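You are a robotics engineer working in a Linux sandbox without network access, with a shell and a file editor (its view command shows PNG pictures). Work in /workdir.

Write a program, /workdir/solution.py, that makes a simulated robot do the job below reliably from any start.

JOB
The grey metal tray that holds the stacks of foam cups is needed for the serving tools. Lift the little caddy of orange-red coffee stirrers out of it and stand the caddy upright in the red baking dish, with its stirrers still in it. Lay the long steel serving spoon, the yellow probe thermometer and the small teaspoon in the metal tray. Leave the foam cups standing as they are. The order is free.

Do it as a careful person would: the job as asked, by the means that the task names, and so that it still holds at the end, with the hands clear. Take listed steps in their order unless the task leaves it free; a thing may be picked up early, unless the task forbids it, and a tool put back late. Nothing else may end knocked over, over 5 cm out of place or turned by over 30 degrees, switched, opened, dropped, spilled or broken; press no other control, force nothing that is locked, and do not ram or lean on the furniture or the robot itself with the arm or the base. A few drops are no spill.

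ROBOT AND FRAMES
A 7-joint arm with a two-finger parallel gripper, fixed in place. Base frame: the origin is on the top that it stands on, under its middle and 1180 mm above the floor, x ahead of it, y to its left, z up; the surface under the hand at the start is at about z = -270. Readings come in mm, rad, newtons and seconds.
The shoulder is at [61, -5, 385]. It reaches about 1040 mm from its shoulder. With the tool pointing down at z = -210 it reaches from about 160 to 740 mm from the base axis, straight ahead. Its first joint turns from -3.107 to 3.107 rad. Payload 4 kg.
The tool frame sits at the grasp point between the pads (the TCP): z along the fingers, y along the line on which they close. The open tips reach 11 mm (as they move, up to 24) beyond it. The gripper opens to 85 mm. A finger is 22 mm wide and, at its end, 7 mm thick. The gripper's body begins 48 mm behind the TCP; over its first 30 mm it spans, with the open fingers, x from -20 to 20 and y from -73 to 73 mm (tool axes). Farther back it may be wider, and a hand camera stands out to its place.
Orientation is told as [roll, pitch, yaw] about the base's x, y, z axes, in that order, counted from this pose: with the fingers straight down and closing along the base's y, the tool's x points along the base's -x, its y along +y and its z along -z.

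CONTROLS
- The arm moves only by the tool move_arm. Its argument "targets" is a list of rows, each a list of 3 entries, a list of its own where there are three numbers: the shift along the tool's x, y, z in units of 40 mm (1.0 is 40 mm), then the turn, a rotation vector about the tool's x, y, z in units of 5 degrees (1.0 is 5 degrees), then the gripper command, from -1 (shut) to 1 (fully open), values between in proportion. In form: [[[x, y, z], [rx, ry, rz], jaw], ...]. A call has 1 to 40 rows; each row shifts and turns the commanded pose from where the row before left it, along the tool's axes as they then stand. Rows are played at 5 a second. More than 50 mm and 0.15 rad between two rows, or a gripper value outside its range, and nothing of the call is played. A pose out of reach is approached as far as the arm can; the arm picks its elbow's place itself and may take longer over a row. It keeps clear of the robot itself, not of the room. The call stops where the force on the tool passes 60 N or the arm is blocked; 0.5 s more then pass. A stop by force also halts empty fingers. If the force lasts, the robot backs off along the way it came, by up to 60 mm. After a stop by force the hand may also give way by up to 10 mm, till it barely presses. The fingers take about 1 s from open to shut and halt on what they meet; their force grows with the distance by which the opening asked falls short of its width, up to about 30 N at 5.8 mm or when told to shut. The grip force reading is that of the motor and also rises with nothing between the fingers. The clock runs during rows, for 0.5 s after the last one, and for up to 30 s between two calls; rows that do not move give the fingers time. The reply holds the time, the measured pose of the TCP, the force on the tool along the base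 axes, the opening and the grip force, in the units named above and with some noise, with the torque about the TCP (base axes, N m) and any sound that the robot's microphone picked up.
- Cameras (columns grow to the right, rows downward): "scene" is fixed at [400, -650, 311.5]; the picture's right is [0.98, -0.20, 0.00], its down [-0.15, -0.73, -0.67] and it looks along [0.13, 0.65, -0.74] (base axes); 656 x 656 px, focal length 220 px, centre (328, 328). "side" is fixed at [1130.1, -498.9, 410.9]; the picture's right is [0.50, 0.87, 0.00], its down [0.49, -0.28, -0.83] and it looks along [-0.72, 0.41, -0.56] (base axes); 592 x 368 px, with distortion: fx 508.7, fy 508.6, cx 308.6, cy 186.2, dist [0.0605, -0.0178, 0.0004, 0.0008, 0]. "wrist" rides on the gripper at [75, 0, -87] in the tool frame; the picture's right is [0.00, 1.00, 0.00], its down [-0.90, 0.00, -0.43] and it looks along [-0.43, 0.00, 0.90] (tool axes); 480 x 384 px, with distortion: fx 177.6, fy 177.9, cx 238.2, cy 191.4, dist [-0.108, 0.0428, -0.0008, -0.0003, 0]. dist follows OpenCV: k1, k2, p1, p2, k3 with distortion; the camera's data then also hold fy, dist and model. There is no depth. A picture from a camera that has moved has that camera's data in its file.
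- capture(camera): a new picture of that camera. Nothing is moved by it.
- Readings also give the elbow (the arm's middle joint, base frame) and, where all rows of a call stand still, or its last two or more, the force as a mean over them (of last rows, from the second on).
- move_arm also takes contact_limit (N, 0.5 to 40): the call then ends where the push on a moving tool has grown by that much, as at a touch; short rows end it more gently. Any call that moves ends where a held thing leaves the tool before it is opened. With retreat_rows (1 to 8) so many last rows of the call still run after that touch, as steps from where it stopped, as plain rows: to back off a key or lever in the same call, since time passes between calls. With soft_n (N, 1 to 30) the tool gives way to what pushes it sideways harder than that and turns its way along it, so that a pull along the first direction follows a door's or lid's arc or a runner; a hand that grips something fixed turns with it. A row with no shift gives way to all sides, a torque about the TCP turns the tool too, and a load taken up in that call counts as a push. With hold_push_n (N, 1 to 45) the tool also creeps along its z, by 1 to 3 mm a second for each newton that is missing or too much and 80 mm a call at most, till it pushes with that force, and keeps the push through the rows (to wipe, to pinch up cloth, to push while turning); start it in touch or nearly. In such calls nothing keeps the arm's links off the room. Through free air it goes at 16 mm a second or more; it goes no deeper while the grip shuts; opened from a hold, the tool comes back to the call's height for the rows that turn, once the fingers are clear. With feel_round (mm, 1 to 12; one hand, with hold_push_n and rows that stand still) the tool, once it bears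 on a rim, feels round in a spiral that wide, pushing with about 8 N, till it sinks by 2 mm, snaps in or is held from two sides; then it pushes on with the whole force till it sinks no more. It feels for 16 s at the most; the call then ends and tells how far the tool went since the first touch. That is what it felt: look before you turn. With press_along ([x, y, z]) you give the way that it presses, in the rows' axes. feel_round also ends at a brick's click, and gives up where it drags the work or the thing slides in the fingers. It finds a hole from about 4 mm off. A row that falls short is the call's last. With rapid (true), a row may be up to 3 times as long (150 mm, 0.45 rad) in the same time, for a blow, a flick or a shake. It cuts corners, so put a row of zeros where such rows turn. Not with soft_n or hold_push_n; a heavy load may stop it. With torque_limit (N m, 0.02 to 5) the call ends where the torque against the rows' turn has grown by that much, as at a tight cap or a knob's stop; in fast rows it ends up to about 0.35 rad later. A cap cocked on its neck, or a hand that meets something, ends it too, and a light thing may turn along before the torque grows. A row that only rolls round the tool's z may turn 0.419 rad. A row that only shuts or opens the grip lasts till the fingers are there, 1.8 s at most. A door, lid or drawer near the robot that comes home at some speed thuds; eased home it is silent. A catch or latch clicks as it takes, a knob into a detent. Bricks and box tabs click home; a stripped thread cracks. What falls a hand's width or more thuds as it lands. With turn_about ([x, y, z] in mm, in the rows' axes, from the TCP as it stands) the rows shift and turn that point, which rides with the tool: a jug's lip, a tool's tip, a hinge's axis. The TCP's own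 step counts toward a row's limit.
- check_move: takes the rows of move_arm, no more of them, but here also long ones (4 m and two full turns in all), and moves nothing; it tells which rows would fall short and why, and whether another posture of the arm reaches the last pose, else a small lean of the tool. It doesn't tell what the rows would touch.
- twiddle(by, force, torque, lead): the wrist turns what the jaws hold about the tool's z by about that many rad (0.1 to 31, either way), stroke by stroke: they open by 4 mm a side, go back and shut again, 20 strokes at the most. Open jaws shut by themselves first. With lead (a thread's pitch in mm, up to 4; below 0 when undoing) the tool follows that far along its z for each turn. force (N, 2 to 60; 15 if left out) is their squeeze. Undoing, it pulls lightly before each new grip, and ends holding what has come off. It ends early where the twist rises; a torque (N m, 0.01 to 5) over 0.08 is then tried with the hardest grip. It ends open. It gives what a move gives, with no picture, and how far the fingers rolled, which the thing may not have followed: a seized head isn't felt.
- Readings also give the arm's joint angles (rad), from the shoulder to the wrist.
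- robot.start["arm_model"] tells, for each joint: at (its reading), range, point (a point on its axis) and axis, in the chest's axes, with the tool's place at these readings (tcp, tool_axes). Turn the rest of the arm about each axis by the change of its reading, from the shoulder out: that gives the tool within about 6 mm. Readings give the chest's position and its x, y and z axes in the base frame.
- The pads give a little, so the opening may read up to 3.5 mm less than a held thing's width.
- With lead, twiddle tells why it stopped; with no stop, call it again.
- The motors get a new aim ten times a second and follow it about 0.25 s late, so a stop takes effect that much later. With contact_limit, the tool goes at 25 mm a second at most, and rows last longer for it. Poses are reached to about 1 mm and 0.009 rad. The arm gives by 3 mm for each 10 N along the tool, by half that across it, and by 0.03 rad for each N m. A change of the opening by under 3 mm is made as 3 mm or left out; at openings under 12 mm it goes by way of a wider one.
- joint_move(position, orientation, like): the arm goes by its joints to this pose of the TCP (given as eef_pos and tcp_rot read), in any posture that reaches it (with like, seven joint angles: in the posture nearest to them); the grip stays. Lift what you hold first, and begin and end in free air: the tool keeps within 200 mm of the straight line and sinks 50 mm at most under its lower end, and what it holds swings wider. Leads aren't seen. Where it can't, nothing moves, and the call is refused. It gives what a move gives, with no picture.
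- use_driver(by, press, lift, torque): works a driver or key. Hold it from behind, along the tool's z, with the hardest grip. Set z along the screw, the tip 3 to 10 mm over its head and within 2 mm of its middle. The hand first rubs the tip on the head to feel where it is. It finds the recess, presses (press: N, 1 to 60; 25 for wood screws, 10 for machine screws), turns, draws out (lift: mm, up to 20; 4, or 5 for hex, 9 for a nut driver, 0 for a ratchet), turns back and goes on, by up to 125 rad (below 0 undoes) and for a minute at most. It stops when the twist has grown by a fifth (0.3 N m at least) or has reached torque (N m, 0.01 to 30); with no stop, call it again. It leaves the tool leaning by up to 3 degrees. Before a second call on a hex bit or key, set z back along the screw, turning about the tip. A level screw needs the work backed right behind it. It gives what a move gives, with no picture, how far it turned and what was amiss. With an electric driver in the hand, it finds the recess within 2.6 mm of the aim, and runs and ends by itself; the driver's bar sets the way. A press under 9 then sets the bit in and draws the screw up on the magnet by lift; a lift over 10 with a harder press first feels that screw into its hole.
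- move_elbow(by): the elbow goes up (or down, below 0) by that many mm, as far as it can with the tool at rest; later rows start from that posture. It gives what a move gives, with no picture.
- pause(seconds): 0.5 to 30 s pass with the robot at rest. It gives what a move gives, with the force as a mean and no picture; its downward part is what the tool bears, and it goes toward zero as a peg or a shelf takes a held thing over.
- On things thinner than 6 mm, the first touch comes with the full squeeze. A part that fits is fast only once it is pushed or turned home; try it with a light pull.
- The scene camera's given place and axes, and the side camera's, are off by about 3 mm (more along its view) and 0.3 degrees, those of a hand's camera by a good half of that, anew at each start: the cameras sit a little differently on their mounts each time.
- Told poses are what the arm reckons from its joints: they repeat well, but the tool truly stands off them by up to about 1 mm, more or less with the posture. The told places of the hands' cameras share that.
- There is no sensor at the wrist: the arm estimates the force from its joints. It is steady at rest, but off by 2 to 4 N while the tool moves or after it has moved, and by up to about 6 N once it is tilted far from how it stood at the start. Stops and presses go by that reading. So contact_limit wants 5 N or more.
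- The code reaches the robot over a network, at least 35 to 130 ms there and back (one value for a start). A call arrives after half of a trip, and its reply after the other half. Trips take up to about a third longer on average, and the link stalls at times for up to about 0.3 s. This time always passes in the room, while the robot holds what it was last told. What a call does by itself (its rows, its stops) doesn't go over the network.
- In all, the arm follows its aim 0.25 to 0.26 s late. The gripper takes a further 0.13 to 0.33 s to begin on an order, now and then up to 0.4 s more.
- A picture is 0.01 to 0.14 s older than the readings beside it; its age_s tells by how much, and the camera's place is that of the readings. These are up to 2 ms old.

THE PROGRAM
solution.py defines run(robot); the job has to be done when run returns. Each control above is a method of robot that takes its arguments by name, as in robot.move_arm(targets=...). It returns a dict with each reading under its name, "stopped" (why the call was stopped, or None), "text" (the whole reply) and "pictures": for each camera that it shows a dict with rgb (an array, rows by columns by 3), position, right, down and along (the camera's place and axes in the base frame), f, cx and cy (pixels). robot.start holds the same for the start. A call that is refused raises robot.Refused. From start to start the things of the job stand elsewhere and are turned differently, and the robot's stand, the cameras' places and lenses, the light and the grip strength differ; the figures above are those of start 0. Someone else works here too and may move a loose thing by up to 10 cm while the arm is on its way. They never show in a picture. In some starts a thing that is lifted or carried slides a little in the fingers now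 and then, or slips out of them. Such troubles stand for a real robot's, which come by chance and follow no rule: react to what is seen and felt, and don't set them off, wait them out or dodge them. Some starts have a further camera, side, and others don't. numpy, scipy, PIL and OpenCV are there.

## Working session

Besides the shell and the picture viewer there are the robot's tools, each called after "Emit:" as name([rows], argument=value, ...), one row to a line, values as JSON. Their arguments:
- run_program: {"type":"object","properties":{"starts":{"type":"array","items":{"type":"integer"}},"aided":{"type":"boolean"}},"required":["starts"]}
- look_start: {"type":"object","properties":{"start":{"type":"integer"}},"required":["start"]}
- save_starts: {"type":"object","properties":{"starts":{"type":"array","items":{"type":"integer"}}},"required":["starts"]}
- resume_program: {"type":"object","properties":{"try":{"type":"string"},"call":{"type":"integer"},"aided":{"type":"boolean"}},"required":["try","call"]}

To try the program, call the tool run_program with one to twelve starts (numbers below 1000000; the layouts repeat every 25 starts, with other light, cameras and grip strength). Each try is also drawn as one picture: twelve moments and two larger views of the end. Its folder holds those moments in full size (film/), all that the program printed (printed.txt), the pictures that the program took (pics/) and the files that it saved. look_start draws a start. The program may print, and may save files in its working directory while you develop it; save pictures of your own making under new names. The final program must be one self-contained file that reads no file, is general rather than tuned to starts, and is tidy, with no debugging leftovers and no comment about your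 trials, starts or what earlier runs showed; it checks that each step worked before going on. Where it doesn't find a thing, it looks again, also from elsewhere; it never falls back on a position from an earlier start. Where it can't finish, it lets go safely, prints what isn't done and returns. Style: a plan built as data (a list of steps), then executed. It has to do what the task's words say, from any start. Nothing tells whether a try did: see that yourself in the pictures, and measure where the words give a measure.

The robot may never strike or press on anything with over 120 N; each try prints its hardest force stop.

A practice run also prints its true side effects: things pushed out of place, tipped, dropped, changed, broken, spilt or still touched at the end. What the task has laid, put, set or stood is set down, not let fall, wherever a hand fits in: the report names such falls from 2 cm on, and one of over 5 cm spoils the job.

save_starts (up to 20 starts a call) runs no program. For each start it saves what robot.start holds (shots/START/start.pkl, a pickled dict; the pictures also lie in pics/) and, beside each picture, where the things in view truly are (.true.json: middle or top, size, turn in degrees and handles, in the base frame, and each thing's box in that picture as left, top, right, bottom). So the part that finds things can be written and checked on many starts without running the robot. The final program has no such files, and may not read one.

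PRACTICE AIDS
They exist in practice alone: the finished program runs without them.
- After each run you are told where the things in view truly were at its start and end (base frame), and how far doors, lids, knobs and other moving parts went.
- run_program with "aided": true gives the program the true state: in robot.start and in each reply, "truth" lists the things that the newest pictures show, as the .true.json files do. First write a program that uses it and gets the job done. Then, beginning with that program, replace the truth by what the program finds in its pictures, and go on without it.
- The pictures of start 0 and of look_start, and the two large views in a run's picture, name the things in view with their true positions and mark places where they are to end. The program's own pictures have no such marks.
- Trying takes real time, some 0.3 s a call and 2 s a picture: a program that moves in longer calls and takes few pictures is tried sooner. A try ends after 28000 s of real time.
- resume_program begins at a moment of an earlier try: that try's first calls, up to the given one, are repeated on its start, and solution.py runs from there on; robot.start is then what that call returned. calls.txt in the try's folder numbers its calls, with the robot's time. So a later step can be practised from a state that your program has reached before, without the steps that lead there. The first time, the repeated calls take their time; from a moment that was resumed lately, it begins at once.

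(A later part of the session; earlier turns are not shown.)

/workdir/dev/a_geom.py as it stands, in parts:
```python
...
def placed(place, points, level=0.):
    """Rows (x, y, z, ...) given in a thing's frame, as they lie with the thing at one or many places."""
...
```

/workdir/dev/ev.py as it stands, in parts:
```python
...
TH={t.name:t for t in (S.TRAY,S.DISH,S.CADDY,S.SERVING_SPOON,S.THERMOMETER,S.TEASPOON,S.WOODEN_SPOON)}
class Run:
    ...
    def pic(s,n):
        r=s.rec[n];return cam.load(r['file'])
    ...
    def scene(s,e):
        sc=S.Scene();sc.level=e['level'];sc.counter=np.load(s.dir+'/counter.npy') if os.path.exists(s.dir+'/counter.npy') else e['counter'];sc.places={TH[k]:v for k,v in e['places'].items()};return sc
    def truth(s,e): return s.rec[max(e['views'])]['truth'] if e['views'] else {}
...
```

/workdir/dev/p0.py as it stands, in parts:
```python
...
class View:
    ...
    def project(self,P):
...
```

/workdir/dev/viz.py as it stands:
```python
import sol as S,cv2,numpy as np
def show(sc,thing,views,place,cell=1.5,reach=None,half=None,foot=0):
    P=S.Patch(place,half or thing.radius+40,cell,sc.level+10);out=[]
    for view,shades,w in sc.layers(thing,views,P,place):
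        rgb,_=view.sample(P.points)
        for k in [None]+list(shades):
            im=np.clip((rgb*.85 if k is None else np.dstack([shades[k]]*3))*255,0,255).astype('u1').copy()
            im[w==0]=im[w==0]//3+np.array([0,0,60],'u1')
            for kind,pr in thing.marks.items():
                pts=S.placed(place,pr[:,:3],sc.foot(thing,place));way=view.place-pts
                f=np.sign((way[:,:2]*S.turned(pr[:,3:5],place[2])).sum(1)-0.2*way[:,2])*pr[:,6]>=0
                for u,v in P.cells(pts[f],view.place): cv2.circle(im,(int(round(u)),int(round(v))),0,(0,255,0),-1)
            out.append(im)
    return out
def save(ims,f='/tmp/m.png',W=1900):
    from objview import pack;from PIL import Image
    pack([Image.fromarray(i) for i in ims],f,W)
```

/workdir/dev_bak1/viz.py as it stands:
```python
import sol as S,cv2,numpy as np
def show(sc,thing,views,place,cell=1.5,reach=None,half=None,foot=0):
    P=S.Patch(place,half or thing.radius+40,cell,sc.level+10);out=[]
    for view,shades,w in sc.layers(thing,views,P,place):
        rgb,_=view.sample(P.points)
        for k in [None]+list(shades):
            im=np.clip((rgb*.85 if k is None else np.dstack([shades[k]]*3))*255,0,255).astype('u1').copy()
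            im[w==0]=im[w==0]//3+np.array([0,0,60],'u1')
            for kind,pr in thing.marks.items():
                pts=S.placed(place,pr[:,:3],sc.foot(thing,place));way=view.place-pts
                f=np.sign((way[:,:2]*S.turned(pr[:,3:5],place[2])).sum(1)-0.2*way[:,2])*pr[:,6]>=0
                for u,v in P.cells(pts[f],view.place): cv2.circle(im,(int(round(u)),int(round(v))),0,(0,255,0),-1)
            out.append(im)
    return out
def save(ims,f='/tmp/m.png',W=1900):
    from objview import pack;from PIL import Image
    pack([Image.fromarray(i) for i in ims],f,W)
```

Emit:
run_program(starts=[35,39,76,77,81,82,83,84,86,87,88,90], aided=true)

```text
start 35: the program ran to its end; ended at 305 s after 172 calls; force stops 0; side effects: none; picture: runs/011_start35/film.png
truly, at the start (base frame, mm): stirrer caddy middle [560.0, 616.0, 27.0], turned 135.0 degrees; dish top [307.0, 256.0, 5.0], turned 104.0 degrees; serving spoon middle [-26.0, 334.0, 11.0], turned 23.0 degrees; galvanised cup tray top [635.0, 595.0, 3.0], turned 135.0 degrees; probe thermometer middle [422.0, 826.0, 10.0], turned -5.0 degrees; teaspoon middle [201.0, 635.0, 7.0], turned 159.0 degrees; dotted succulent pot middle [799.0, 333.0, 370.0], turned 148.0 degrees; baking dish middle [307.0, 256.0, 29.0], turned 104.0 degrees
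truly, at the end (base frame, mm): stirrer caddy middle [308.0, 254.0, 28.0], turned 104.0 degrees; dish top [307.0, 256.0, 5.0], turned 104.0 degrees; serving spoon middle [616.0, 542.0, 15.0], turned 28.0 degrees; galvanised cup tray top [635.0, 595.0, 3.0], turned 135.0 degrees; probe thermometer middle [561.0, 599.0, 14.0], turned 44.0 degrees; teaspoon middle [614.0, 469.0, 11.0], turned 45.0 degrees; coffee stirrer middle [319.0, 245.0, 43.0], turned 104.0 degrees; coffee stirrer middle [316.0, 256.0, 43.0], turned 104.0 degrees; coffee stirrer middle [322.0, 233.0, 43.0], turned 104.0 degrees; coffee stirrer middle [313.0, 268.0, 43.0], turned 104.0 degrees; coffee stirrer middle [311.0, 280.0, 43.0], turned 104.0 degrees; baking dish middle [307.0, 256.0, 29.0], turned 104.0 degrees
truly, parts that move: tea towel drawer slides from 0 (shut) to 400 (open) mm: 0 at the start, 0 to 0 on the way, 0 at the end; serving spoon drawer slides from 0 (shut) to 400 (open) mm: 0 at the start, 0 to 0 on the way, 0 at the end; probe thermometer on button slides from 0 (shut) to 4 (open) mm: -0 at the start, -0 to -0 on the way, -0 at the end; spoon drawer slides from 0 (shut) to 400 (open) mm: 0 at the start, 0 to 0 on the way, 0 at the end
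[161] The job is done.
bad 0 calls 161 sim 304 cpu 54

start 39: the program ran to its end; ended at 366 s after 211 calls; force stops 0; side effects: none; picture: runs/011_start39/film.png
truly, at the start (base frame, mm): stirrer caddy middle [317.0, -501.0, -243.0], turned -178.0 degrees; dish top [399.0, 18.0, -265.0], turned 9.0 degrees; serving spoon middle [301.0, 323.0, -259.0], turned -108.0 degrees; galvanised cup tray top [384.0, -460.0, -267.0], turned -178.0 degrees; probe thermometer middle [622.0, -242.0, -260.0], turned 92.0 degrees; teaspoon middle [695.0, -271.0, -263.0], turned 73.0 degrees; foam cup middle [379.0, -325.0, -24.0], turned -178.0 degrees; foam cup middle [463.0, -312.0, 42.0], turned -178.0 degrees; foam cup middle [379.0, -325.0, -40.0], turned -178.0 degrees; foam cup middle [463.0, -312.0, 25.0], turned -178.0 degrees; foam cup middle [463.0, -312.0, 9.0], turned -178.0 degrees; foam cup middle [379.0, -325.0, -57.0], turned -178.0 degrees; foam cup middle [463.0, -312.0, -8.0], turned -178.0 degrees; foam cup middle [379.0, -325.0, -73.0], turned -178.0 degrees; foam cup middle [463.0, -312.0, -24.0], turned -178.0 degrees; foam cup middle [463.0, -312.0, -41.0], turned -178.0 degrees
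truly, at the end (base frame, mm): stirrer caddy middle [400.0, 16.0, -242.0], turned -171.0 degrees; dish top [399.0, 18.0, -265.0], turned 9.0 degrees; serving spoon middle [456.0, -513.0, -255.0], turned 105.0 degrees; galvanised cup tray top [384.0, -460.0, -267.0], turned -178.0 degrees; probe thermometer middle [330.0, -512.0, -256.0], turned -87.0 degrees; teaspoon middle [399.0, -549.0, -259.0], turned 111.0 degrees; foam cup middle [463.0, -312.0, 42.0], turned -178.0 degrees; coffee stirrer middle [388.0, 22.0, -227.0], turned -171.0 degrees; coffee stirrer middle [376.0, 20.0, -227.0], turned -171.0 degrees; coffee stirrer middle [399.0, 24.0, -227.0], turned -171.0 degrees; coffee stirrer middle [411.0, 26.0, -227.0], turned -171.0 degrees; coffee stirrer middle [423.0, 28.0, -227.0], turned -171.0 degrees; foam cup middle [463.0, -312.0, 25.0], turned -178.0 degrees; foam cup middle [463.0, -312.0, 9.0], turned -178.0 degrees; foam cup middle [463.0, -312.0, -8.0], turned -178.0 degrees; baking dish middle [399.0, 18.0, -241.0], turned 9.0 degrees
truly, parts that move: probe thermometer on button slides from 0 (shut) to 4 (open) mm: -0 at the start, -0 to -0 on the way, -0 at the end; tea towel drawer slides from 0 (shut) to 400 (open) mm: 0 at the start, 0 to 0 on the way, 0 at the end; spoon drawer slides from 0 (shut) to 400 (open) mm: 0 at the start, 0 to 0 on the way, 0 at the end
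[132] probe thermometer: the probe thermometer is no longer where it was
[211] The job is done.
bad 0 calls 211 sim 366 cpu 75

start 76: the program ran to its end; ended at 267 s after 144 calls; force stops 0; side effects: none; picture: runs/011_start76/film.png
truly, at the start (base frame, mm): stirrer caddy middle [803.0, 4.0, 27.0], turned 91.0 degrees; dish top [492.0, 179.0, 5.0], turned -86.0 degrees; serving spoon middle [291.0, -78.0, 11.0], turned -116.0 degrees; galvanised cup tray top [843.0, -64.0, 3.0], turned 91.0 degrees; probe thermometer middle [827.0, 293.0, 10.0], turned 114.0 degrees; teaspoon middle [684.0, 269.0, 7.0], turned -80.0 degrees; baking dish middle [492.0, 179.0, 29.0], turned -86.0 degrees; coffee stirrer middle [812.0, -20.0, 42.0], turned 91.0 degrees; coffee stirrer middle [812.0, -8.0, 42.0], turned 91.0 degrees; coffee stirrer middle [812.0, 4.0, 42.0], turned 91.0 degrees; coffee stirrer middle [811.0, 16.0, 42.0], turned 91.0 degrees; coffee stirrer middle [811.0, 28.0, 42.0], turned 91.0 degrees; dotted succulent pot middle [801.0, -330.0, 370.0], turned 103.0 degrees; galvanised cup tray middle [843.0, -64.0, 25.0], turned 91.0 degrees; foam cup middle [978.0, -60.0, 246.0], turned 91.0 degrees; foam cup middle [978.0, -60.0, 230.0], turned 91.0 degrees
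truly, at the end (base frame, mm): stirrer caddy middle [494.0, 178.0, 28.0], turned 95.0 degrees; dish top [492.0, 179.0, 5.0], turned -86.0 degrees; serving spoon middle [291.0, -78.0, 11.0], turned -116.0 degrees; galvanised cup tray top [843.0, -64.0, 3.0], turned 91.0 degrees; probe thermometer middle [795.0, -5.0, 14.0], turned 1.0 degrees; teaspoon middle [748.0, -92.0, 11.0], turned 3.0 degrees; coffee stirrer middle [501.0, 191.0, 43.0], turned 95.0 degrees; coffee stirrer middle [502.0, 179.0, 43.0], turned 95.0 degrees; coffee stirrer middle [500.0, 203.0, 43.0], turned 95.0 degrees; coffee stirrer middle [503.0, 167.0, 43.0], turned 95.0 degrees; coffee stirrer middle [504.0, 155.0, 43.0], turned 95.0 degrees; baking dish middle [492.0, 179.0, 29.0], turned -86.0 degrees
truly, parts that move: probe thermometer on button slides from 0 (shut) to 4 (open) mm: -0 at the start, -0 to -0 on the way, -0 at the end; tea towel drawer slides from 0 (shut) to 400 (open) mm: 0 at the start, 0 to 0 on the way, 0 at the end; spoon drawer slides from 0 (shut) to 400 (open) mm: 0 at the start, 0 to 0 on the way, 0 at the end
[53] serving spoon: the serving spoon is out of reach
[55] serving spoon: the serving spoon is out of reach
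[69] serving spoon: the serving spoon is out of reach
[70] serving spoon: the serving spoon is out of reach
[71] serving spoon: the serving spoon is out of reach
[144] Not done: lay the serving spoon in the tray (the serving spoon is not in the metal tray)
bad 6 calls 144 sim 267 cpu 64

start 77: the program ran to its end; ended at 325 s after 189 calls; force stops 0; side effects: none; picture: runs/011_start77/film.png
truly, at the start (base frame, mm): stirrer caddy middle [375.0, -262.0, -243.0], turned 2.0 degrees; dish top [450.0, 30.0, -265.0], turned 0.0 degrees; serving spoon middle [493.0, 261.0, -259.0], turned 46.0 degrees; galvanised cup tray top [308.0, -303.0, -267.0], turned 2.0 degrees; probe thermometer middle [593.0, -331.0, -260.0], turned 178.0 degrees; teaspoon middle [543.0, -147.0, -263.0], turned 125.0 degrees; foam cup middle [229.0, -451.0, 42.0], turned 2.0 degrees; foam cup middle [229.0, -451.0, 25.0], turned 2.0 degrees; foam cup middle [229.0, -451.0, 9.0], turned 2.0 degrees; foam cup middle [229.0, -451.0, -8.0], turned 2.0 degrees; foam cup middle [314.0, -438.0, -24.0], turned 2.0 degrees; foam cup middle [229.0, -451.0, -24.0], turned 2.0 degrees; foam cup middle [314.0, -438.0, -40.0], turned 2.0 degrees; foam cup middle [229.0, -451.0, -41.0], turned 2.0 degrees; foam cup middle [314.0, -438.0, -57.0], turned 2.0 degrees; foam cup middle [229.0, -451.0, -57.0], turned 2.0 degrees
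truly, at the end (base frame, mm): stirrer caddy middle [451.0, 32.0, -242.0], turned 16.0 degrees; dish top [450.0, 30.0, -265.0], turned 0.0 degrees; serving spoon middle [310.0, -254.0, -255.0], turned -69.0 degrees; galvanised cup tray top [308.0, -303.0, -267.0], turned 2.0 degrees; probe thermometer middle [380.0, -251.0, -256.0], turned 104.0 degrees; teaspoon middle [255.0, -282.0, -259.0], turned 92.0 degrees; coffee stirrer middle [442.0, 21.0, -227.0], turned 16.0 degrees; coffee stirrer middle [430.0, 18.0, -227.0], turned 16.0 degrees; coffee stirrer middle [453.0, 24.0, -227.0], turned 16.0 degrees; coffee stirrer middle [465.0, 27.0, -227.0], turned 16.0 degrees; coffee stirrer middle [476.0, 31.0, -227.0], turned 16.0 degrees; baking dish middle [450.0, 30.0, -241.0], turned 0.0 degrees
truly, parts that move: probe thermometer on button slides from 0 (shut) to 4 (open) mm: -0 at the start, -0 to -0 on the way, -0 at the end; tea towel drawer slides from 0 (shut) to 400 (open) mm: 0 at the start, 0 to 0 on the way, 0 at the end; serving spoon drawer slides from 0 (shut) to 400 (open) mm: 0 at the start, 0 to 0 on the way, 0 at the end; spoon drawer slides from 0 (shut) to 400 (open) mm: 0 at the start, 0 to 0 on the way, 0 at the end
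[81] serving spoon: the serving spoon is no longer where it was
[154] teaspoon: stopped in row 6: the held thing left the tool; the commanded pose is now the measured one
[189] The job is done.
bad 0 calls 189 sim 325 cpu 66

start 81: the program ran to its end; ended at 348 s after 205 calls; force stops 0; side effects: none; picture: runs/011_start81/film.png
truly, at the start (base frame, mm): stirrer caddy middle [390.0, -281.0, -243.0], turned 0.0 degrees; dish top [579.0, 109.0, -265.0], turned 86.0 degrees; serving spoon middle [350.0, 265.0, -259.0], turned 52.0 degrees; galvanised cup tray top [322.0, -320.0, -267.0], turned 0.0 degrees; probe thermometer middle [580.0, -256.0, -260.0], turned 62.0 degrees; teaspoon middle [707.0, -229.0, -263.0], turned -103.0 degrees; foam cup middle [323.0, -455.0, -24.0], turned 0.0 degrees; foam cup middle [238.0, -465.0, 42.0], turned 0.0 degrees; foam cup middle [238.0, -465.0, 25.0], turned 0.0 degrees; foam cup middle [323.0, -455.0, -40.0], turned 0.0 degrees; foam cup middle [238.0, -465.0, 9.0], turned 0.0 degrees; foam cup middle [323.0, -455.0, -57.0], turned 0.0 degrees; foam cup middle [238.0, -465.0, -8.0], turned 0.0 degrees; foam cup middle [238.0, -465.0, -24.0], turned 0.0 degrees; foam cup middle [323.0, -455.0, -73.0], turned 0.0 degrees; foam cup middle [238.0, -465.0, -41.0], turned 0.0 degrees
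truly, at the end (base frame, mm): stirrer caddy middle [578.0, 108.0, -242.0], turned 86.0 degrees; dish top [579.0, 109.0, -265.0], turned 86.0 degrees; serving spoon middle [253.0, -264.0, -255.0], turned -78.0 degrees; galvanised cup tray top [322.0, -320.0, -267.0], turned 0.0 degrees; probe thermometer middle [382.0, -275.0, -256.0], turned 90.0 degrees; teaspoon middle [302.0, -211.0, -258.0], turned -90.0 degrees; coffee stirrer middle [588.0, 132.0, -227.0], turned 86.0 degrees; coffee stirrer middle [587.0, 120.0, -227.0], turned 86.0 degrees; coffee stirrer middle [586.0, 108.0, -227.0], turned 86.0 degrees; coffee stirrer middle [586.0, 96.0, -227.0], turned 86.0 degrees; coffee stirrer middle [585.0, 84.0, -227.0], turned 86.0 degrees; baking dish middle [579.0, 109.0, -241.0], turned 86.0 degrees
truly, parts that move: probe thermometer on button slides from 0 (shut) to 4 (open) mm: -0 at the start, -0 to -0 on the way, -0 at the end; tea towel drawer slides from 0 (shut) to 400 (open) mm: 0 at the start, 0 to 0 on the way, 0 at the end; spoon drawer slides from 0 (shut) to 400 (open) mm: 0 at the start, 0 to 0 on the way, 0 at the end
[81] serving spoon: the held thing left the tool; the commanded pose is now the measured one
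[125] probe thermometer: stopped in row 7: the held thing left the tool; the commanded pose is now the measured one
[169] teaspoon: the held thing left the tool; the commanded pose is now the measured one
[205] The job is done.
bad 0 calls 205 sim 348 cpu 72

start 82: the program ran to its end; ended at 280 s after 165 calls; force stops 0; side effects: none; picture: runs/011_start82/film.png
truly, at the start (base frame, mm): stirrer caddy middle [390.0, -281.0, -243.0], turned 0.0 degrees; dish top [437.0, 46.0, -265.0], turned 179.0 degrees; serving spoon middle [474.0, 230.0, -259.0], turned -158.0 degrees; galvanised cup tray top [322.0, -320.0, -267.0], turned 0.0 degrees; probe thermometer middle [619.0, -355.0, -260.0], turned 30.0 degrees; teaspoon middle [674.0, -190.0, -263.0], turned 174.0 degrees; baking dish middle [437.0, 46.0, -241.0], turned 179.0 degrees
truly, at the end (base frame, mm): stirrer caddy middle [435.0, 46.0, -242.0], turned 30.0 degrees; dish top [437.0, 46.0, -265.0], turned 179.0 degrees; serving spoon middle [325.0, -269.0, -255.0], turned 108.0 degrees; galvanised cup tray top [322.0, -320.0, -267.0], turned 0.0 degrees; probe thermometer middle [254.0, -282.0, -256.0], turned -78.0 degrees; teaspoon middle [398.0, -294.0, -259.0], turned 91.0 degrees; coffee stirrer middle [429.0, 33.0, -227.0], turned 30.0 degrees; coffee stirrer middle [439.0, 38.0, -227.0], turned 30.0 degrees; coffee stirrer middle [418.0, 26.0, -227.0], turned 30.0 degrees; coffee stirrer middle [450.0, 44.0, -227.0], turned 30.0 degrees; coffee stirrer middle [460.0, 50.0, -227.0], turned 30.0 degrees; baking dish middle [437.0, 46.0, -241.0], turned 179.0 degrees
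truly, parts that move: tea towel drawer slides from 0 (shut) to 400 (open) mm: 0 at the start, 0 to 0 on the way, 0 at the end; probe thermometer on button slides from 0 (shut) to 4 (open) mm: -0 at the start, -0 to -0 on the way, -0 at the end; spoon drawer slides from 0 (shut) to 400 (open) mm: 0 at the start, 0 to 0 on the way, 0 at the end
[165] The job is done.
bad 0 calls 165 sim 280 cpu 60

start 83: the program ran to its end; ended at 274 s after 157 calls; force stops 0; side effects: none; picture: runs/011_start83/film.png
truly, at the start (base frame, mm): stirrer caddy middle [390.0, -281.0, -243.0], turned 0.0 degrees; dish top [457.0, 61.0, -265.0], turned 177.0 degrees; serving spoon middle [383.0, 326.0, -259.0], turned -172.0 degrees; galvanised cup tray top [322.0, -320.0, -267.0], turned 0.0 degrees; probe thermometer middle [690.0, -219.0, -260.0], turned -77.0 degrees; teaspoon middle [519.0, -274.0, -263.0], turned -116.0 degrees; foam cup middle [323.0, -455.0, -24.0], turned 0.0 degrees; foam cup middle [323.0, -455.0, -40.0], turned 0.0 degrees; foam cup middle [323.0, -455.0, -57.0], turned 0.0 degrees; coffee stirrer middle [414.0, -290.0, -228.0], turned 0.0 degrees; coffee stirrer middle [402.0, -290.0, -228.0], turned 0.0 degrees; coffee stirrer middle [390.0, -290.0, -228.0], turned 0.0 degrees; foam cup middle [238.0, -465.0, 42.0], turned 0.0 degrees; coffee stirrer middle [378.0, -290.0, -228.0], turned 0.0 degrees; foam cup middle [323.0, -455.0, -73.0], turned 0.0 degrees; coffee stirrer middle [366.0, -290.0, -228.0], turned 0.0 degrees
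truly, at the end (base frame, mm): stirrer caddy middle [458.0, 60.0, -242.0], turned 27.0 degrees; dish top [457.0, 61.0, -265.0], turned 177.0 degrees; serving spoon middle [328.0, -271.0, -255.0], turned 108.0 degrees; galvanised cup tray top [322.0, -320.0, -267.0], turned 0.0 degrees; probe thermometer middle [256.0, -283.0, -256.0], turned -79.0 degrees; teaspoon middle [401.0, -268.0, -259.0], turned -90.0 degrees; coffee stirrer middle [451.0, 47.0, -227.0], turned 27.0 degrees; coffee stirrer middle [461.0, 52.0, -227.0], turned 27.0 degrees; coffee stirrer middle [440.0, 41.0, -227.0], turned 27.0 degrees; coffee stirrer middle [472.0, 57.0, -227.0], turned 27.0 degrees; coffee stirrer middle [483.0, 63.0, -227.0], turned 27.0 degrees; baking dish middle [457.0, 61.0, -241.0], turned 177.0 degrees
truly, parts that move: probe thermometer on button slides from 0 (shut) to 4 (open) mm: -0 at the start, -0 to -0 on the way, -0 at the end; spoon drawer slides from 0 (shut) to 400 (open) mm: 0 at the start, 0 to 0 on the way, 0 at the end
[157] The job is done.
bad 0 calls 157 sim 274 cpu 61

start 84: the program ran to its end; ended at 276 s after 158 calls; force stops 0; side effects: none; picture: runs/011_start84/film.png
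truly, at the start (base frame, mm): stirrer caddy middle [390.0, -281.0, -243.0], turned 0.0 degrees; dish top [450.0, 30.0, -265.0], turned 0.0 degrees; serving spoon middle [536.0, 289.0, -259.0], turned 152.0 degrees; galvanised cup tray top [322.0, -320.0, -267.0], turned 0.0 degrees; probe thermometer middle [610.0, -290.0, -260.0], turned 90.0 degrees; teaspoon middle [669.0, -217.0, -263.0], turned -83.0 degrees; baking dish middle [450.0, 30.0, -241.0], turned 0.0 degrees
truly, at the end (base frame, mm): stirrer caddy middle [451.0, 30.0, -242.0], turned 16.0 degrees; dish top [450.0, 30.0, -265.0], turned 0.0 degrees; serving spoon middle [325.0, -270.0, -255.0], turned 108.0 degrees; galvanised cup tray top [322.0, -320.0, -267.0], turned 0.0 degrees; probe thermometer middle [392.0, -270.0, -256.0], turned 96.0 degrees; teaspoon middle [255.0, -309.0, -259.0], turned -90.0 degrees; coffee stirrer middle [442.0, 19.0, -227.0], turned 16.0 degrees; coffee stirrer middle [431.0, 15.0, -227.0], turned 16.0 degrees; coffee stirrer middle [454.0, 22.0, -227.0], turned 16.0 degrees; coffee stirrer middle [465.0, 25.0, -227.0], turned 16.0 degrees; coffee stirrer middle [477.0, 29.0, -227.0], turned 16.0 degrees; baking dish middle [450.0, 30.0, -241.0], turned 0.0 degrees
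truly, parts that move: probe thermometer on button slides from 0 (shut) to 4 (open) mm: -0 at the start, -0 to -0 on the way, -0 at the end; tea towel drawer slides from 0 (shut) to 400 (open) mm: 0 at the start, 0 to 0 on the way, 0 at the end; serving spoon drawer slides from 0 (shut) to 400 (open) mm: 0 at the start, 0 to 0 on the way, 0 at the end; spoon drawer slides from 0 (shut) to 400 (open) mm: 0 at the start, 0 to 0 on the way, 0 at the end
[158] The job is done.
bad 0 calls 158 sim 276 cpu 61

start 86: the program ran to its end; ended at 625 s after 350 calls; force stops 0; side effects: none; picture: runs/011_start86/film.png
truly, at the start (base frame, mm): stirrer caddy middle [390.0, -281.0, -243.0], turned 0.0 degrees; dish top [386.0, 98.0, -265.0], turned -133.0 degrees; serving spoon middle [602.0, 384.0, -259.0], turned -95.0 degrees; galvanised cup tray top [322.0, -320.0, -267.0], turned 0.0 degrees; probe thermometer middle [526.0, -257.0, -260.0], turned -75.0 degrees; teaspoon middle [694.0, -147.0, -263.0], turned 115.0 degrees; foam cup middle [323.0, -455.0, -24.0], turned 0.0 degrees; foam cup middle [408.0, -455.0, -106.0], turned 0.0 degrees; foam cup middle [323.0, -455.0, -40.0], turned 0.0 degrees; foam cup middle [323.0, -455.0, -57.0], turned 0.0 degrees; foam cup middle [408.0, -455.0, -122.0], turned 0.0 degrees; foam cup middle [323.0, -455.0, -73.0], turned 0.0 degrees; foam cup middle [408.0, -455.0, -139.0], turned 0.0 degrees; foam cup middle [323.0, -455.0, -90.0], turned 0.0 degrees; foam cup middle [408.0, -455.0, -155.0], turned 0.0 degrees; foam cup middle [323.0, -455.0, -106.0], turned 0.0 degrees
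truly, at the end (base frame, mm): stirrer caddy middle [390.0, 99.0, -242.0], turned 47.0 degrees; dish top [386.0, 98.0, -265.0], turned -133.0 degrees; serving spoon middle [640.0, 301.0, -259.0], turned -89.0 degrees; galvanised cup tray top [322.0, -320.0, -267.0], turned 0.0 degrees; probe thermometer middle [526.0, -257.0, -260.0], turned -75.0 degrees; teaspoon middle [694.0, -147.0, -263.0], turned 115.0 degrees; coffee stirrer middle [396.0, 94.0, -227.0], turned 47.0 degrees; coffee stirrer middle [388.0, 85.0, -227.0], turned 47.0 degrees; coffee stirrer middle [404.0, 103.0, -227.0], turned 47.0 degrees; coffee stirrer middle [380.0, 76.0, -227.0], turned 47.0 degrees; coffee stirrer middle [412.0, 111.0, -227.0], turned 47.0 degrees; baking dish middle [386.0, 98.0, -241.0], turned -133.0 degrees
truly, parts that move: probe thermometer on button slides from 0 (shut) to 4 (open) mm: -0 at the start, -0 to -0 on the way, -0 at the end; spoon drawer slides from 0 (shut) to 400 (open) mm: 0 at the start, 0 to 0 on the way, 0 at the end; tea towel drawer slides from 0 (shut) to 400 (open) mm: 0 at the start, 0 to 0 on the way, 0 at the end
[84] serving spoon: the serving spoon is no longer where it was
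[100] serving spoon: the fingers did not come down beside the serving spoon
[112] serving spoon: the fingers did not come down beside the serving spoon
[151] serving spoon: the fingers did not come down beside the serving spoon
[163] serving spoon: the fingers did not come down beside the serving spoon
[175] serving spoon: the fingers did not come down beside the serving spoon
[188] probe thermometer: the fingers did not come down beside the probe thermometer
[198] probe thermometer: the fingers did not come down beside the probe thermometer
[237] probe thermometer: the fingers did not come down beside the probe thermometer
[247] probe thermometer: the fingers did not come down beside the probe thermometer
[257] probe thermometer: the fingers did not come down beside the probe thermometer
[269] teaspoon: the fingers did not come down beside the teaspoon
[280] teaspoon: the fingers did not come down beside the teaspoon
[319] teaspoon: the fingers did not come down beside the teaspoon
[330] teaspoon: the fingers did not come down beside the teaspoon
[341] teaspoon: the fingers did not come down beside the teaspoon
[350] Not done: lay the serving spoon in the tray (the serving spoon is not in the metal tray)
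Not done: lay the thermometer in the tray (the probe thermometer is not in the metal tray)
Not done: lay the teaspoon in the tray (the teaspoon is not in the metal tray)
bad 0 calls 350 sim 625 cpu 134

start 87: the program ran to its end; ended at 301 s after 181 calls; force stops 0; side effects: none; picture: runs/011_start87/film.png
truly, at the start (base frame, mm): stirrer caddy middle [390.0, -281.0, -243.0], turned 0.0 degrees; dish top [450.0, 30.0, -265.0], turned 0.0 degrees; serving spoon middle [278.0, 292.0, -259.0], turned 159.0 degrees; galvanised cup tray top [322.0, -320.0, -267.0], turned 0.0 degrees; probe thermometer middle [676.0, -139.0, -260.0], turned -75.0 degrees; teaspoon middle [559.0, -159.0, -263.0], turned 120.0 degrees; baking dish middle [450.0, 30.0, -241.0], turned 0.0 degrees
truly, at the end (base frame, mm): stirrer caddy middle [451.0, 30.0, -242.0], turned 15.0 degrees; dish top [450.0, 30.0, -265.0], turned 0.0 degrees; serving spoon middle [327.0, -271.0, -255.0], turned 108.0 degrees; galvanised cup tray top [322.0, -320.0, -267.0], turned 0.0 degrees; probe thermometer middle [257.0, -270.0, -256.0], turned -79.0 degrees; teaspoon middle [400.0, -285.0, -259.0], turned 93.0 degrees; coffee stirrer middle [441.0, 19.0, -227.0], turned 15.0 degrees; coffee stirrer middle [430.0, 16.0, -227.0], turned 15.0 degrees; coffee stirrer middle [453.0, 22.0, -227.0], turned 15.0 degrees; coffee stirrer middle [464.0, 25.0, -227.0], turned 15.0 degrees; coffee stirrer middle [476.0, 28.0, -227.0], turned 15.0 degrees; baking dish middle [450.0, 30.0, -241.0], turned 0.0 degrees
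truly, parts that move: probe thermometer on button slides from 0 (shut) to 4 (open) mm: -0 at the start, -0 to -0 on the way, -0 at the end; tea towel drawer slides from 0 (shut) to 400 (open) mm: 0 at the start, 0 to 0 on the way, 0 at the end; spoon drawer slides from 0 (shut) to 400 (open) mm: 0 at the start, 0 to 0 on the way, 0 at the end
[148] teaspoon: stopped in row 6: the held thing left the tool; the commanded pose is now the measured one
[181] The job is done.
bad 0 calls 181 sim 301 cpu 63

start 88: the program ran to its end; ended at 342 s after 191 calls; force stops 0; side effects: none; picture: runs/011_start88/film.png
truly, at the start (base frame, mm): stirrer caddy middle [250.0, -462.0, -243.0], turned -178.0 degrees; dish top [520.0, 1.0, -265.0], turned -4.0 degrees; serving spoon middle [304.0, 172.0, -259.0], turned -15.0 degrees; galvanised cup tray top [316.0, -421.0, -267.0], turned -178.0 degrees; probe thermometer middle [687.0, -415.0, -260.0], turned -113.0 degrees; teaspoon middle [686.0, -209.0, -263.0], turned 114.0 degrees; foam cup middle [394.0, -273.0, 42.0], turned -178.0 degrees; foam cup middle [394.0, -273.0, 25.0], turned -178.0 degrees; foam cup middle [394.0, -273.0, 9.0], turned -178.0 degrees; foam cup middle [394.0, -273.0, -8.0], turned -178.0 degrees; foam cup middle [394.0, -273.0, -24.0], turned -178.0 degrees; foam cup middle [394.0, -273.0, -41.0], turned -178.0 degrees; foam cup middle [394.0, -273.0, -57.0], turned -178.0 degrees; foam cup middle [310.0, -286.0, -24.0], turned -178.0 degrees; foam cup middle [394.0, -273.0, -73.0], turned -178.0 degrees; foam cup middle [310.0, -286.0, -40.0], turned -178.0 degrees
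truly, at the end (base frame, mm): stirrer caddy middle [520.0, 4.0, -242.0], turned -155.0 degrees; dish top [520.0, 1.0, -265.0], turned -4.0 degrees; serving spoon middle [316.0, -466.0, -255.0], turned -69.0 degrees; galvanised cup tray top [316.0, -421.0, -267.0], turned -178.0 degrees; probe thermometer middle [254.0, -478.0, -256.0], turned -83.0 degrees; teaspoon middle [397.0, -472.0, -259.0], turned 99.0 degrees; foam cup middle [394.0, -273.0, 42.0], turned -178.0 degrees; foam cup middle [394.0, -273.0, 25.0], turned -178.0 degrees; foam cup middle [394.0, -273.0, 9.0], turned -178.0 degrees; foam cup middle [394.0, -273.0, -8.0], turned -178.0 degrees; foam cup middle [394.0, -273.0, -24.0], turned -178.0 degrees; foam cup middle [394.0, -273.0, -41.0], turned -178.0 degrees; foam cup middle [394.0, -273.0, -57.0], turned -178.0 degrees; coffee stirrer middle [506.0, 7.0, -227.0], turned -155.0 degrees; coffee stirrer middle [517.0, 12.0, -227.0], turned -155.0 degrees; coffee stirrer middle [495.0, 2.0, -227.0], turned -155.0 degrees
truly, parts that move: tea towel drawer slides from 0 (shut) to 400 (open) mm: 0 at the start, 0 to 0 on the way, 0 at the end; probe thermometer on button slides from 0 (shut) to 4 (open) mm: -0 at the start, -0 to -0 on the way, -0 at the end; spoon drawer slides from 0 (shut) to 400 (open) mm: 0 at the start, 0 to 0 on the way, 0 at the end
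[191] The job is done.
bad 0 calls 191 sim 341 cpu 68

start 90: the program ran to its end; ended at 290 s after 174 calls; force stops 0; side effects: none; picture: runs/011_start90/film.png
truly, at the start (base frame, mm): stirrer caddy middle [357.0, -355.0, -243.0], turned 5.0 degrees; dish top [502.0, 0.0, -265.0], turned 2.0 degrees; serving spoon middle [461.0, 256.0, -259.0], turned -100.0 degrees; galvanised cup tray top [294.0, -400.0, -267.0], turned 5.0 degrees; probe thermometer middle [559.0, -306.0, -260.0], turned 91.0 degrees; teaspoon middle [510.0, -240.0, -263.0], turned 90.0 degrees; probe thermometer on button middle [557.0, -216.0, -242.0], slid to -0.0 (shut 0.0, open 4.0); coffee stirrer middle [382.0, -362.0, -228.0], turned 5.0 degrees; coffee stirrer middle [370.0, -363.0, -228.0], turned 5.0 degrees; foam cup middle [391.0, -527.0, -106.0], turned 5.0 degrees; foam cup middle [307.0, -534.0, -24.0], turned 5.0 degrees; coffee stirrer middle [358.0, -364.0, -228.0], turned 5.0 degrees; foam cup middle [307.0, -534.0, -40.0], turned 5.0 degrees; coffee stirrer middle [346.0, -365.0, -228.0], turned 5.0 degrees; foam cup middle [391.0, -527.0, -122.0], turned 5.0 degrees; coffee stirrer middle [334.0, -366.0, -228.0], turned 5.0 degrees
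truly, at the end (base frame, mm): stirrer caddy middle [503.0, 2.0, -242.0], turned 17.0 degrees; dish top [502.0, 0.0, -265.0], turned 2.0 degrees; serving spoon middle [297.0, -351.0, -255.0], turned 110.0 degrees; galvanised cup tray top [294.0, -400.0, -267.0], turned 5.0 degrees; probe thermometer middle [358.0, -351.0, -256.0], turned 101.0 degrees; teaspoon middle [250.0, -385.0, -259.0], turned 113.0 degrees; coffee stirrer middle [494.0, -10.0, -227.0], turned 17.0 degrees; coffee stirrer middle [482.0, -13.0, -227.0], turned 17.0 degrees; coffee stirrer middle [505.0, -6.0, -227.0], turned 17.0 degrees; coffee stirrer middle [517.0, -3.0, -227.0], turned 17.0 degrees; coffee stirrer middle [528.0, 1.0, -227.0], turned 17.0 degrees; baking dish middle [502.0, 0.0, -241.0], turned 2.0 degrees
truly, parts that move: probe thermometer on button slides from 0 (shut) to 4 (open) mm: -0 at the start, -0 to -0 on the way, -0 at the end; tea towel drawer slides from 0 (shut) to 400 (open) mm: 0 at the start, 0 to 0 on the way, 0 at the end; spoon drawer slides from 0 (shut) to 400 (open) mm: 0 at the start, 0 to 0 on the way, 0 at the end; serving spoon drawer slides from 0 (shut) to 400 (open) mm: 0 at the start, 0 to 0 on the way, 0 at the end
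[74] serving spoon: the serving spoon is no longer where it was
[174] The job is done.
bad 1 calls 174 sim 290 cpu 65
```

```bash
cd /workdir/runs; echo == 76; grep -E 'search|BAD|find_|settle' 011_start76/log.txt | cut -c1-170; echo == 90; grep BAD 011_start90/log.txt | cut -c1-170; echo == 86; grep -E 'settle|touched|find_j' 011_start86/log.txt | cut -c1-150; grep -E '^\[(9[4-9]|10[0-2]|11[01]|18[5-8]) ' 011_start86/log.txt | cut -c1-170
```

```text
== 76
[11 18s] settle_level False level -59.8 score 0.20 err (33.6 40.3 1.7)
[14 22s] settle_level False level -65.8 score 0.15 err (26.3 30.2 -46.5)
[17 27s] settle_level True level 3.2 score 0.55 err (1.7 1.9 0.7)
[17 27s] find_counter offset -212 yaw 90.0
[24 38s] settle_level True level 2.0 score 0.52 err (0.5 2.0 0.3)
[24 38s] find_counter offset -210 yaw 90.0
[24 38s] find_joints offset -204 yaw 90.0
[24 38s] search metal tray 8 r 0.32 score 0.22 err (-0.1 -2.3 -0.0) tz (3.0, 0) 2.2s 
[24 38s] search stirrer caddy 7 r 0.23 score 0.23 err (0.6 0.7 -0.7) tz (27.0, 0) 1.9s 
[24 38s] search wooden spoon 7 r 0.18 score 0.18 err None tz None 3.6s 
[24 38s] search probe thermometer 7 r 0.29 score 0.29 err (0.6 0.4 -2.3) tz (10.0, 0) 3.4s 
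[24 38s] search serving spoon 7 r 0.34 score 0.34 err (-621.8 624.7 -65.9) tz (11.0, 0) 4.7s BAD
[24 38s] search teaspoon 7 r 0.41 score 0.41 err (-0.3 0.2 -0.7) tz (7.0, 0) 5.8s 
[53 106s] update serving spoon 1 r 0.43 score 0.43 err (-630.4 626.1 -66.9) tz (11.0, 0) 1.4s BAD
[55 109s] update serving spoon 1 r 0.40 score 0.40 err (-631.1 625.8 -66.9) tz (11.0, 0) 1.3s BAD
[69 135s] update serving spoon 1 r 0.41 score 0.41 err (-630.1 625.5 -67.2) tz (11.0, 0) 1.2s BAD
[70 135s] update serving spoon 1 r 0.42 score 0.42 err (-630.1 625.5 -67.2) tz (11.0, 0) 1.3s BAD
[71 135s] update serving spoon 1 r 0.41 score 0.41 err (-630.1 625.5 -67.2) tz (11.0, 0) 1.2s BAD
== 90
[153 256s] still_there metal tray 2 r 0.00 score 0.18 err (8.3 -20.2 1.7) tz (-245.0, 0) 0.4s BAD
== 86
[11 15s] settle_level True level -275.7 score 0.47 err (-5.3 -7.0 -0.5)
[16 22s] settle_level True level -270.9 score 0.57 err (-3.4 -5.2 0.0)
[41 56s] settle_level True level -260.7 score 0.54 err (-3.2 -0.9 0.0)
[41 56s] find_joints offset 146 yaw 0.1
[94 176s] move 3  (545 251 -86)(0.48 0.30 0.00) w 38.0 F (-2 -1 3) q (0.5 1.2 0.0 1.7 0.0 -0.1 -0.0)  
[95 179s] hop 0.55 (568 260 -113)(-0.03 0.20 0.00) w 38.0 F (-0 -1 -0) q (0.6 1.3 0.1 1.5 -0.1 0.2 -0.6)  
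[96 181s] hop 0.51 (592 269 -140)(-0.55 0.10 0.00) w 38.0 F (0 -0 1) q (0.6 1.4 0.1 1.2 -0.0 0.5 -1.1)  
[97 183s] hop 0.44 (615 277 -168)(-1.06 -0.00 -0.00) w 38.0 F (-0 0 -2) q (0.5 1.6 -0.0 0.9 0.0 0.7 -1.5)  
[98 185s] hop 0.41 (639 286 -196)(-1.57 -0.10 -0.00) w 38.0 F (-1 -1 0) q (0.4 1.7 -0.1 0.7 -0.0 0.7 -1.9)  
[99 185s] still_there serving spoon 1 r 1.00 score 0.44 err (-1.1 -0.9 -1.0) tz (-259.0, 17) 0.1s 
[100 189s] move 14 6 (638 286 -246)(-1.56 -0.10 0.00) w 38.0 F (0 -1 0) q (0.4 1.8 -0.1 0.5 -0.0 0.8 -1.9)  
[100 189s] PRINT serving spoon: the fingers did not come down beside the serving spoon
[101 190s] move 4  (638 286 -234)(-1.56 -0.10 0.00) w 38.0 F (1 1 2) q (0.4 1.8 -0.1 0.6 -0.0 0.7 -1.9)  
[102 192s] move 4  (638 286 -196)(-1.56 -0.10 0.00) w 38.0 F (0 1 -2) q (0.4 1.7 -0.1 0.7 -0.1 0.7 -1.9)  
[110 206s] hop 0.33 (642 285 -195)(-1.56 -0.10 -0.00) w 38.0 F (0 1 1) q (0.4 1.7 -0.1 0.7 -0.0 0.7 -1.9)  
[111 206s] still_there serving spoon 1 r 1.00 score 0.42 err (-0.9 1.4 -0.2) tz (-259.0, 17) 0.1s 
[185 340s] hop 0.17 (529 -251 -127)(-1.35 0.04 -0.00) w 61.9 F (0 -1 0) q (-0.4 1.4 0.0 1.4 -0.0 0.3 -0.9)  
[186 341s] hop 0.20 (540 -301 -186)(-1.31 0.10 -0.00) w 61.9 F (-0 -2 0) q (-0.5 1.5 0.1 1.2 0.0 0.3 -0.8)  
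[187 341s] still_there probe thermometer 1 r 1.00 score 0.61 err (0.8 2.0 0.0) tz (-260.0, 0) 0.0s 
[188 345s] move 18 6 (540 -300 -250)(-1.31 0.10 -0.00) w 61.9 F (-1 -2 0) q (-0.5 1.7 0.1 1.1 -0.0 0.3 -0.8)  
[188 345s] PRINT probe thermometer: the fingers did not come down beside the probe thermometer
```

```bash
cd /workdir/runs; for d in 01[01]_*; do echo $d $(grep -E 'settle' $d/log.txt | tail -1 | cut -d' ' -f5-8) $(grep touched $d/log.txt | cut -d' ' -f4,6 | tr ' ' '>' | tr '\n' ' ' | cut -c1-80) BIG $(grep -c BIG $d/log.txt) OFF $(grep -c OFF $d/log.txt) REF $(grep -c REFUSED $d/log.txt); done
```

```text
010_start35 level 5.6 score 0.57 BIG 0 OFF 1 REF 0
010_start39 level -270.9 score 0.52 0.8>-270.1 -0.0>-270.1 -0.2>-270.3 0.1>-270.2 BIG 9 OFF 1 REF 0
010_start53 level -268.5 score 0.54 -1.5>-270.0 -0.2>-270.2 0.0>-270.1 BIG 0 OFF 0 REF 0
010_start55 level -268.3 score 0.61 -2.3>-270.6 0.3>-270.3 -0.5>-270.8 BIG 0 OFF 0 REF 0
011_start35 level 5.0 score 0.57 -5.3>-0.3 0.5>0.2 -0.3>-0.1 BIG 1 OFF 1 REF 11
011_start39 level -270.9 score 0.52 0.7>-270.2 0.1>-270.1 -0.5>-270.6 BIG 0 OFF 1 REF 0
011_start76 level 2.0 score 0.52 -1.9>0.1 -0.4>-0.3 BIG 0 OFF 0 REF 0
011_start77 level -264.1 score 0.61 -6.4>-270.5 0.1>-270.4 -0.2>-270.6 0.0>-270.6 BIG 0 OFF 2 REF 0
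011_start81 level -266.6 score 0.57 -4.0>-270.6 0.0>-270.6 -0.1>-270.7 0.1>-270.6 -0.6>-271.2 0.1>-271.0 BIG 0 OFF 0 REF 0
011_start82 level -268.7 score 0.62 -1.7>-270.4 0.2>-270.2 -0.2>-270.3 BIG 0 OFF 1 REF 0
011_start83 level -270.0 score 0.62 0.4>-269.6 0.1>-269.5 -0.2>-269.6 BIG 0 OFF 0 REF 0
011_start84 level -262.8 score 0.58 -7.6>-270.4 0.1>-270.3 -0.2>-270.5 BIG 0 OFF 0 REF 0
011_start86 level -260.7 score 0.54 BIG 0 OFF 0 REF 0
011_start87 level -266.0 score 0.64 -4.4>-270.4 -0.0>-270.4 -0.1>-270.5 0.2>-270.3 BIG 0 OFF 0 REF 0
011_start88 level -265.1 score 0.58 -5.3>-270.4 -0.0>-270.4 -0.3>-270.7 BIG 0 OFF 0 REF 0
011_start90 level -265.4 score 0.64 -5.2>-270.6 -0.1>-270.7 0.2>-270.4 BIG 0 OFF 0 REF 0
```

```bash
cd /workdir/dev; cat > v6.py <<'E'
from ev import *
import viz,sys,cv2
# v6.py run thing op [k]: the views of an event, with the true place (green) and the believed one (magenta)
R=Run(sys.argv[1]);th=[t for k,t in TH.items() if sys.argv[2] in k][0]
ev=[e for e in R.ev if e['op']==sys.argv[3] and e['thing']==th.name];e=ev[int(sys.argv[4]) if sys.argv[4:] else 0];sc=R.scene(e)
T=R.truth(e).get(th.name);nxt=R.ev[min([i for i,x in enumerate(R.ev) if x is e][0]+1,len(R.ev)-1)];F=nxt['places'].get(th.name)
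ims=[]
for n in e['views']:
    c=R.pic(n);im=c['rgb'].copy()
    for pl,col in((T,(0,255,0)),(F,(255,0,255))):
        if pl is None: continue
        pr=np.vstack([p for _,p in th.marks]);pts=pr[:,:3]+np.column_stack([pr[:,3:5]*12,0*pr[:,0]])
        for u,w in cam.project(c,S.placed(pl,pts[::3],sc.level)): cv2.circle(im,(int(u),int(w)),1,col,-1)
    ims.append(im)
viz.save(ims,W=1940)
E
rm -f /tmp/m.png; python3 v6.py 011_start76 serving search
```

```text
(no output)
```

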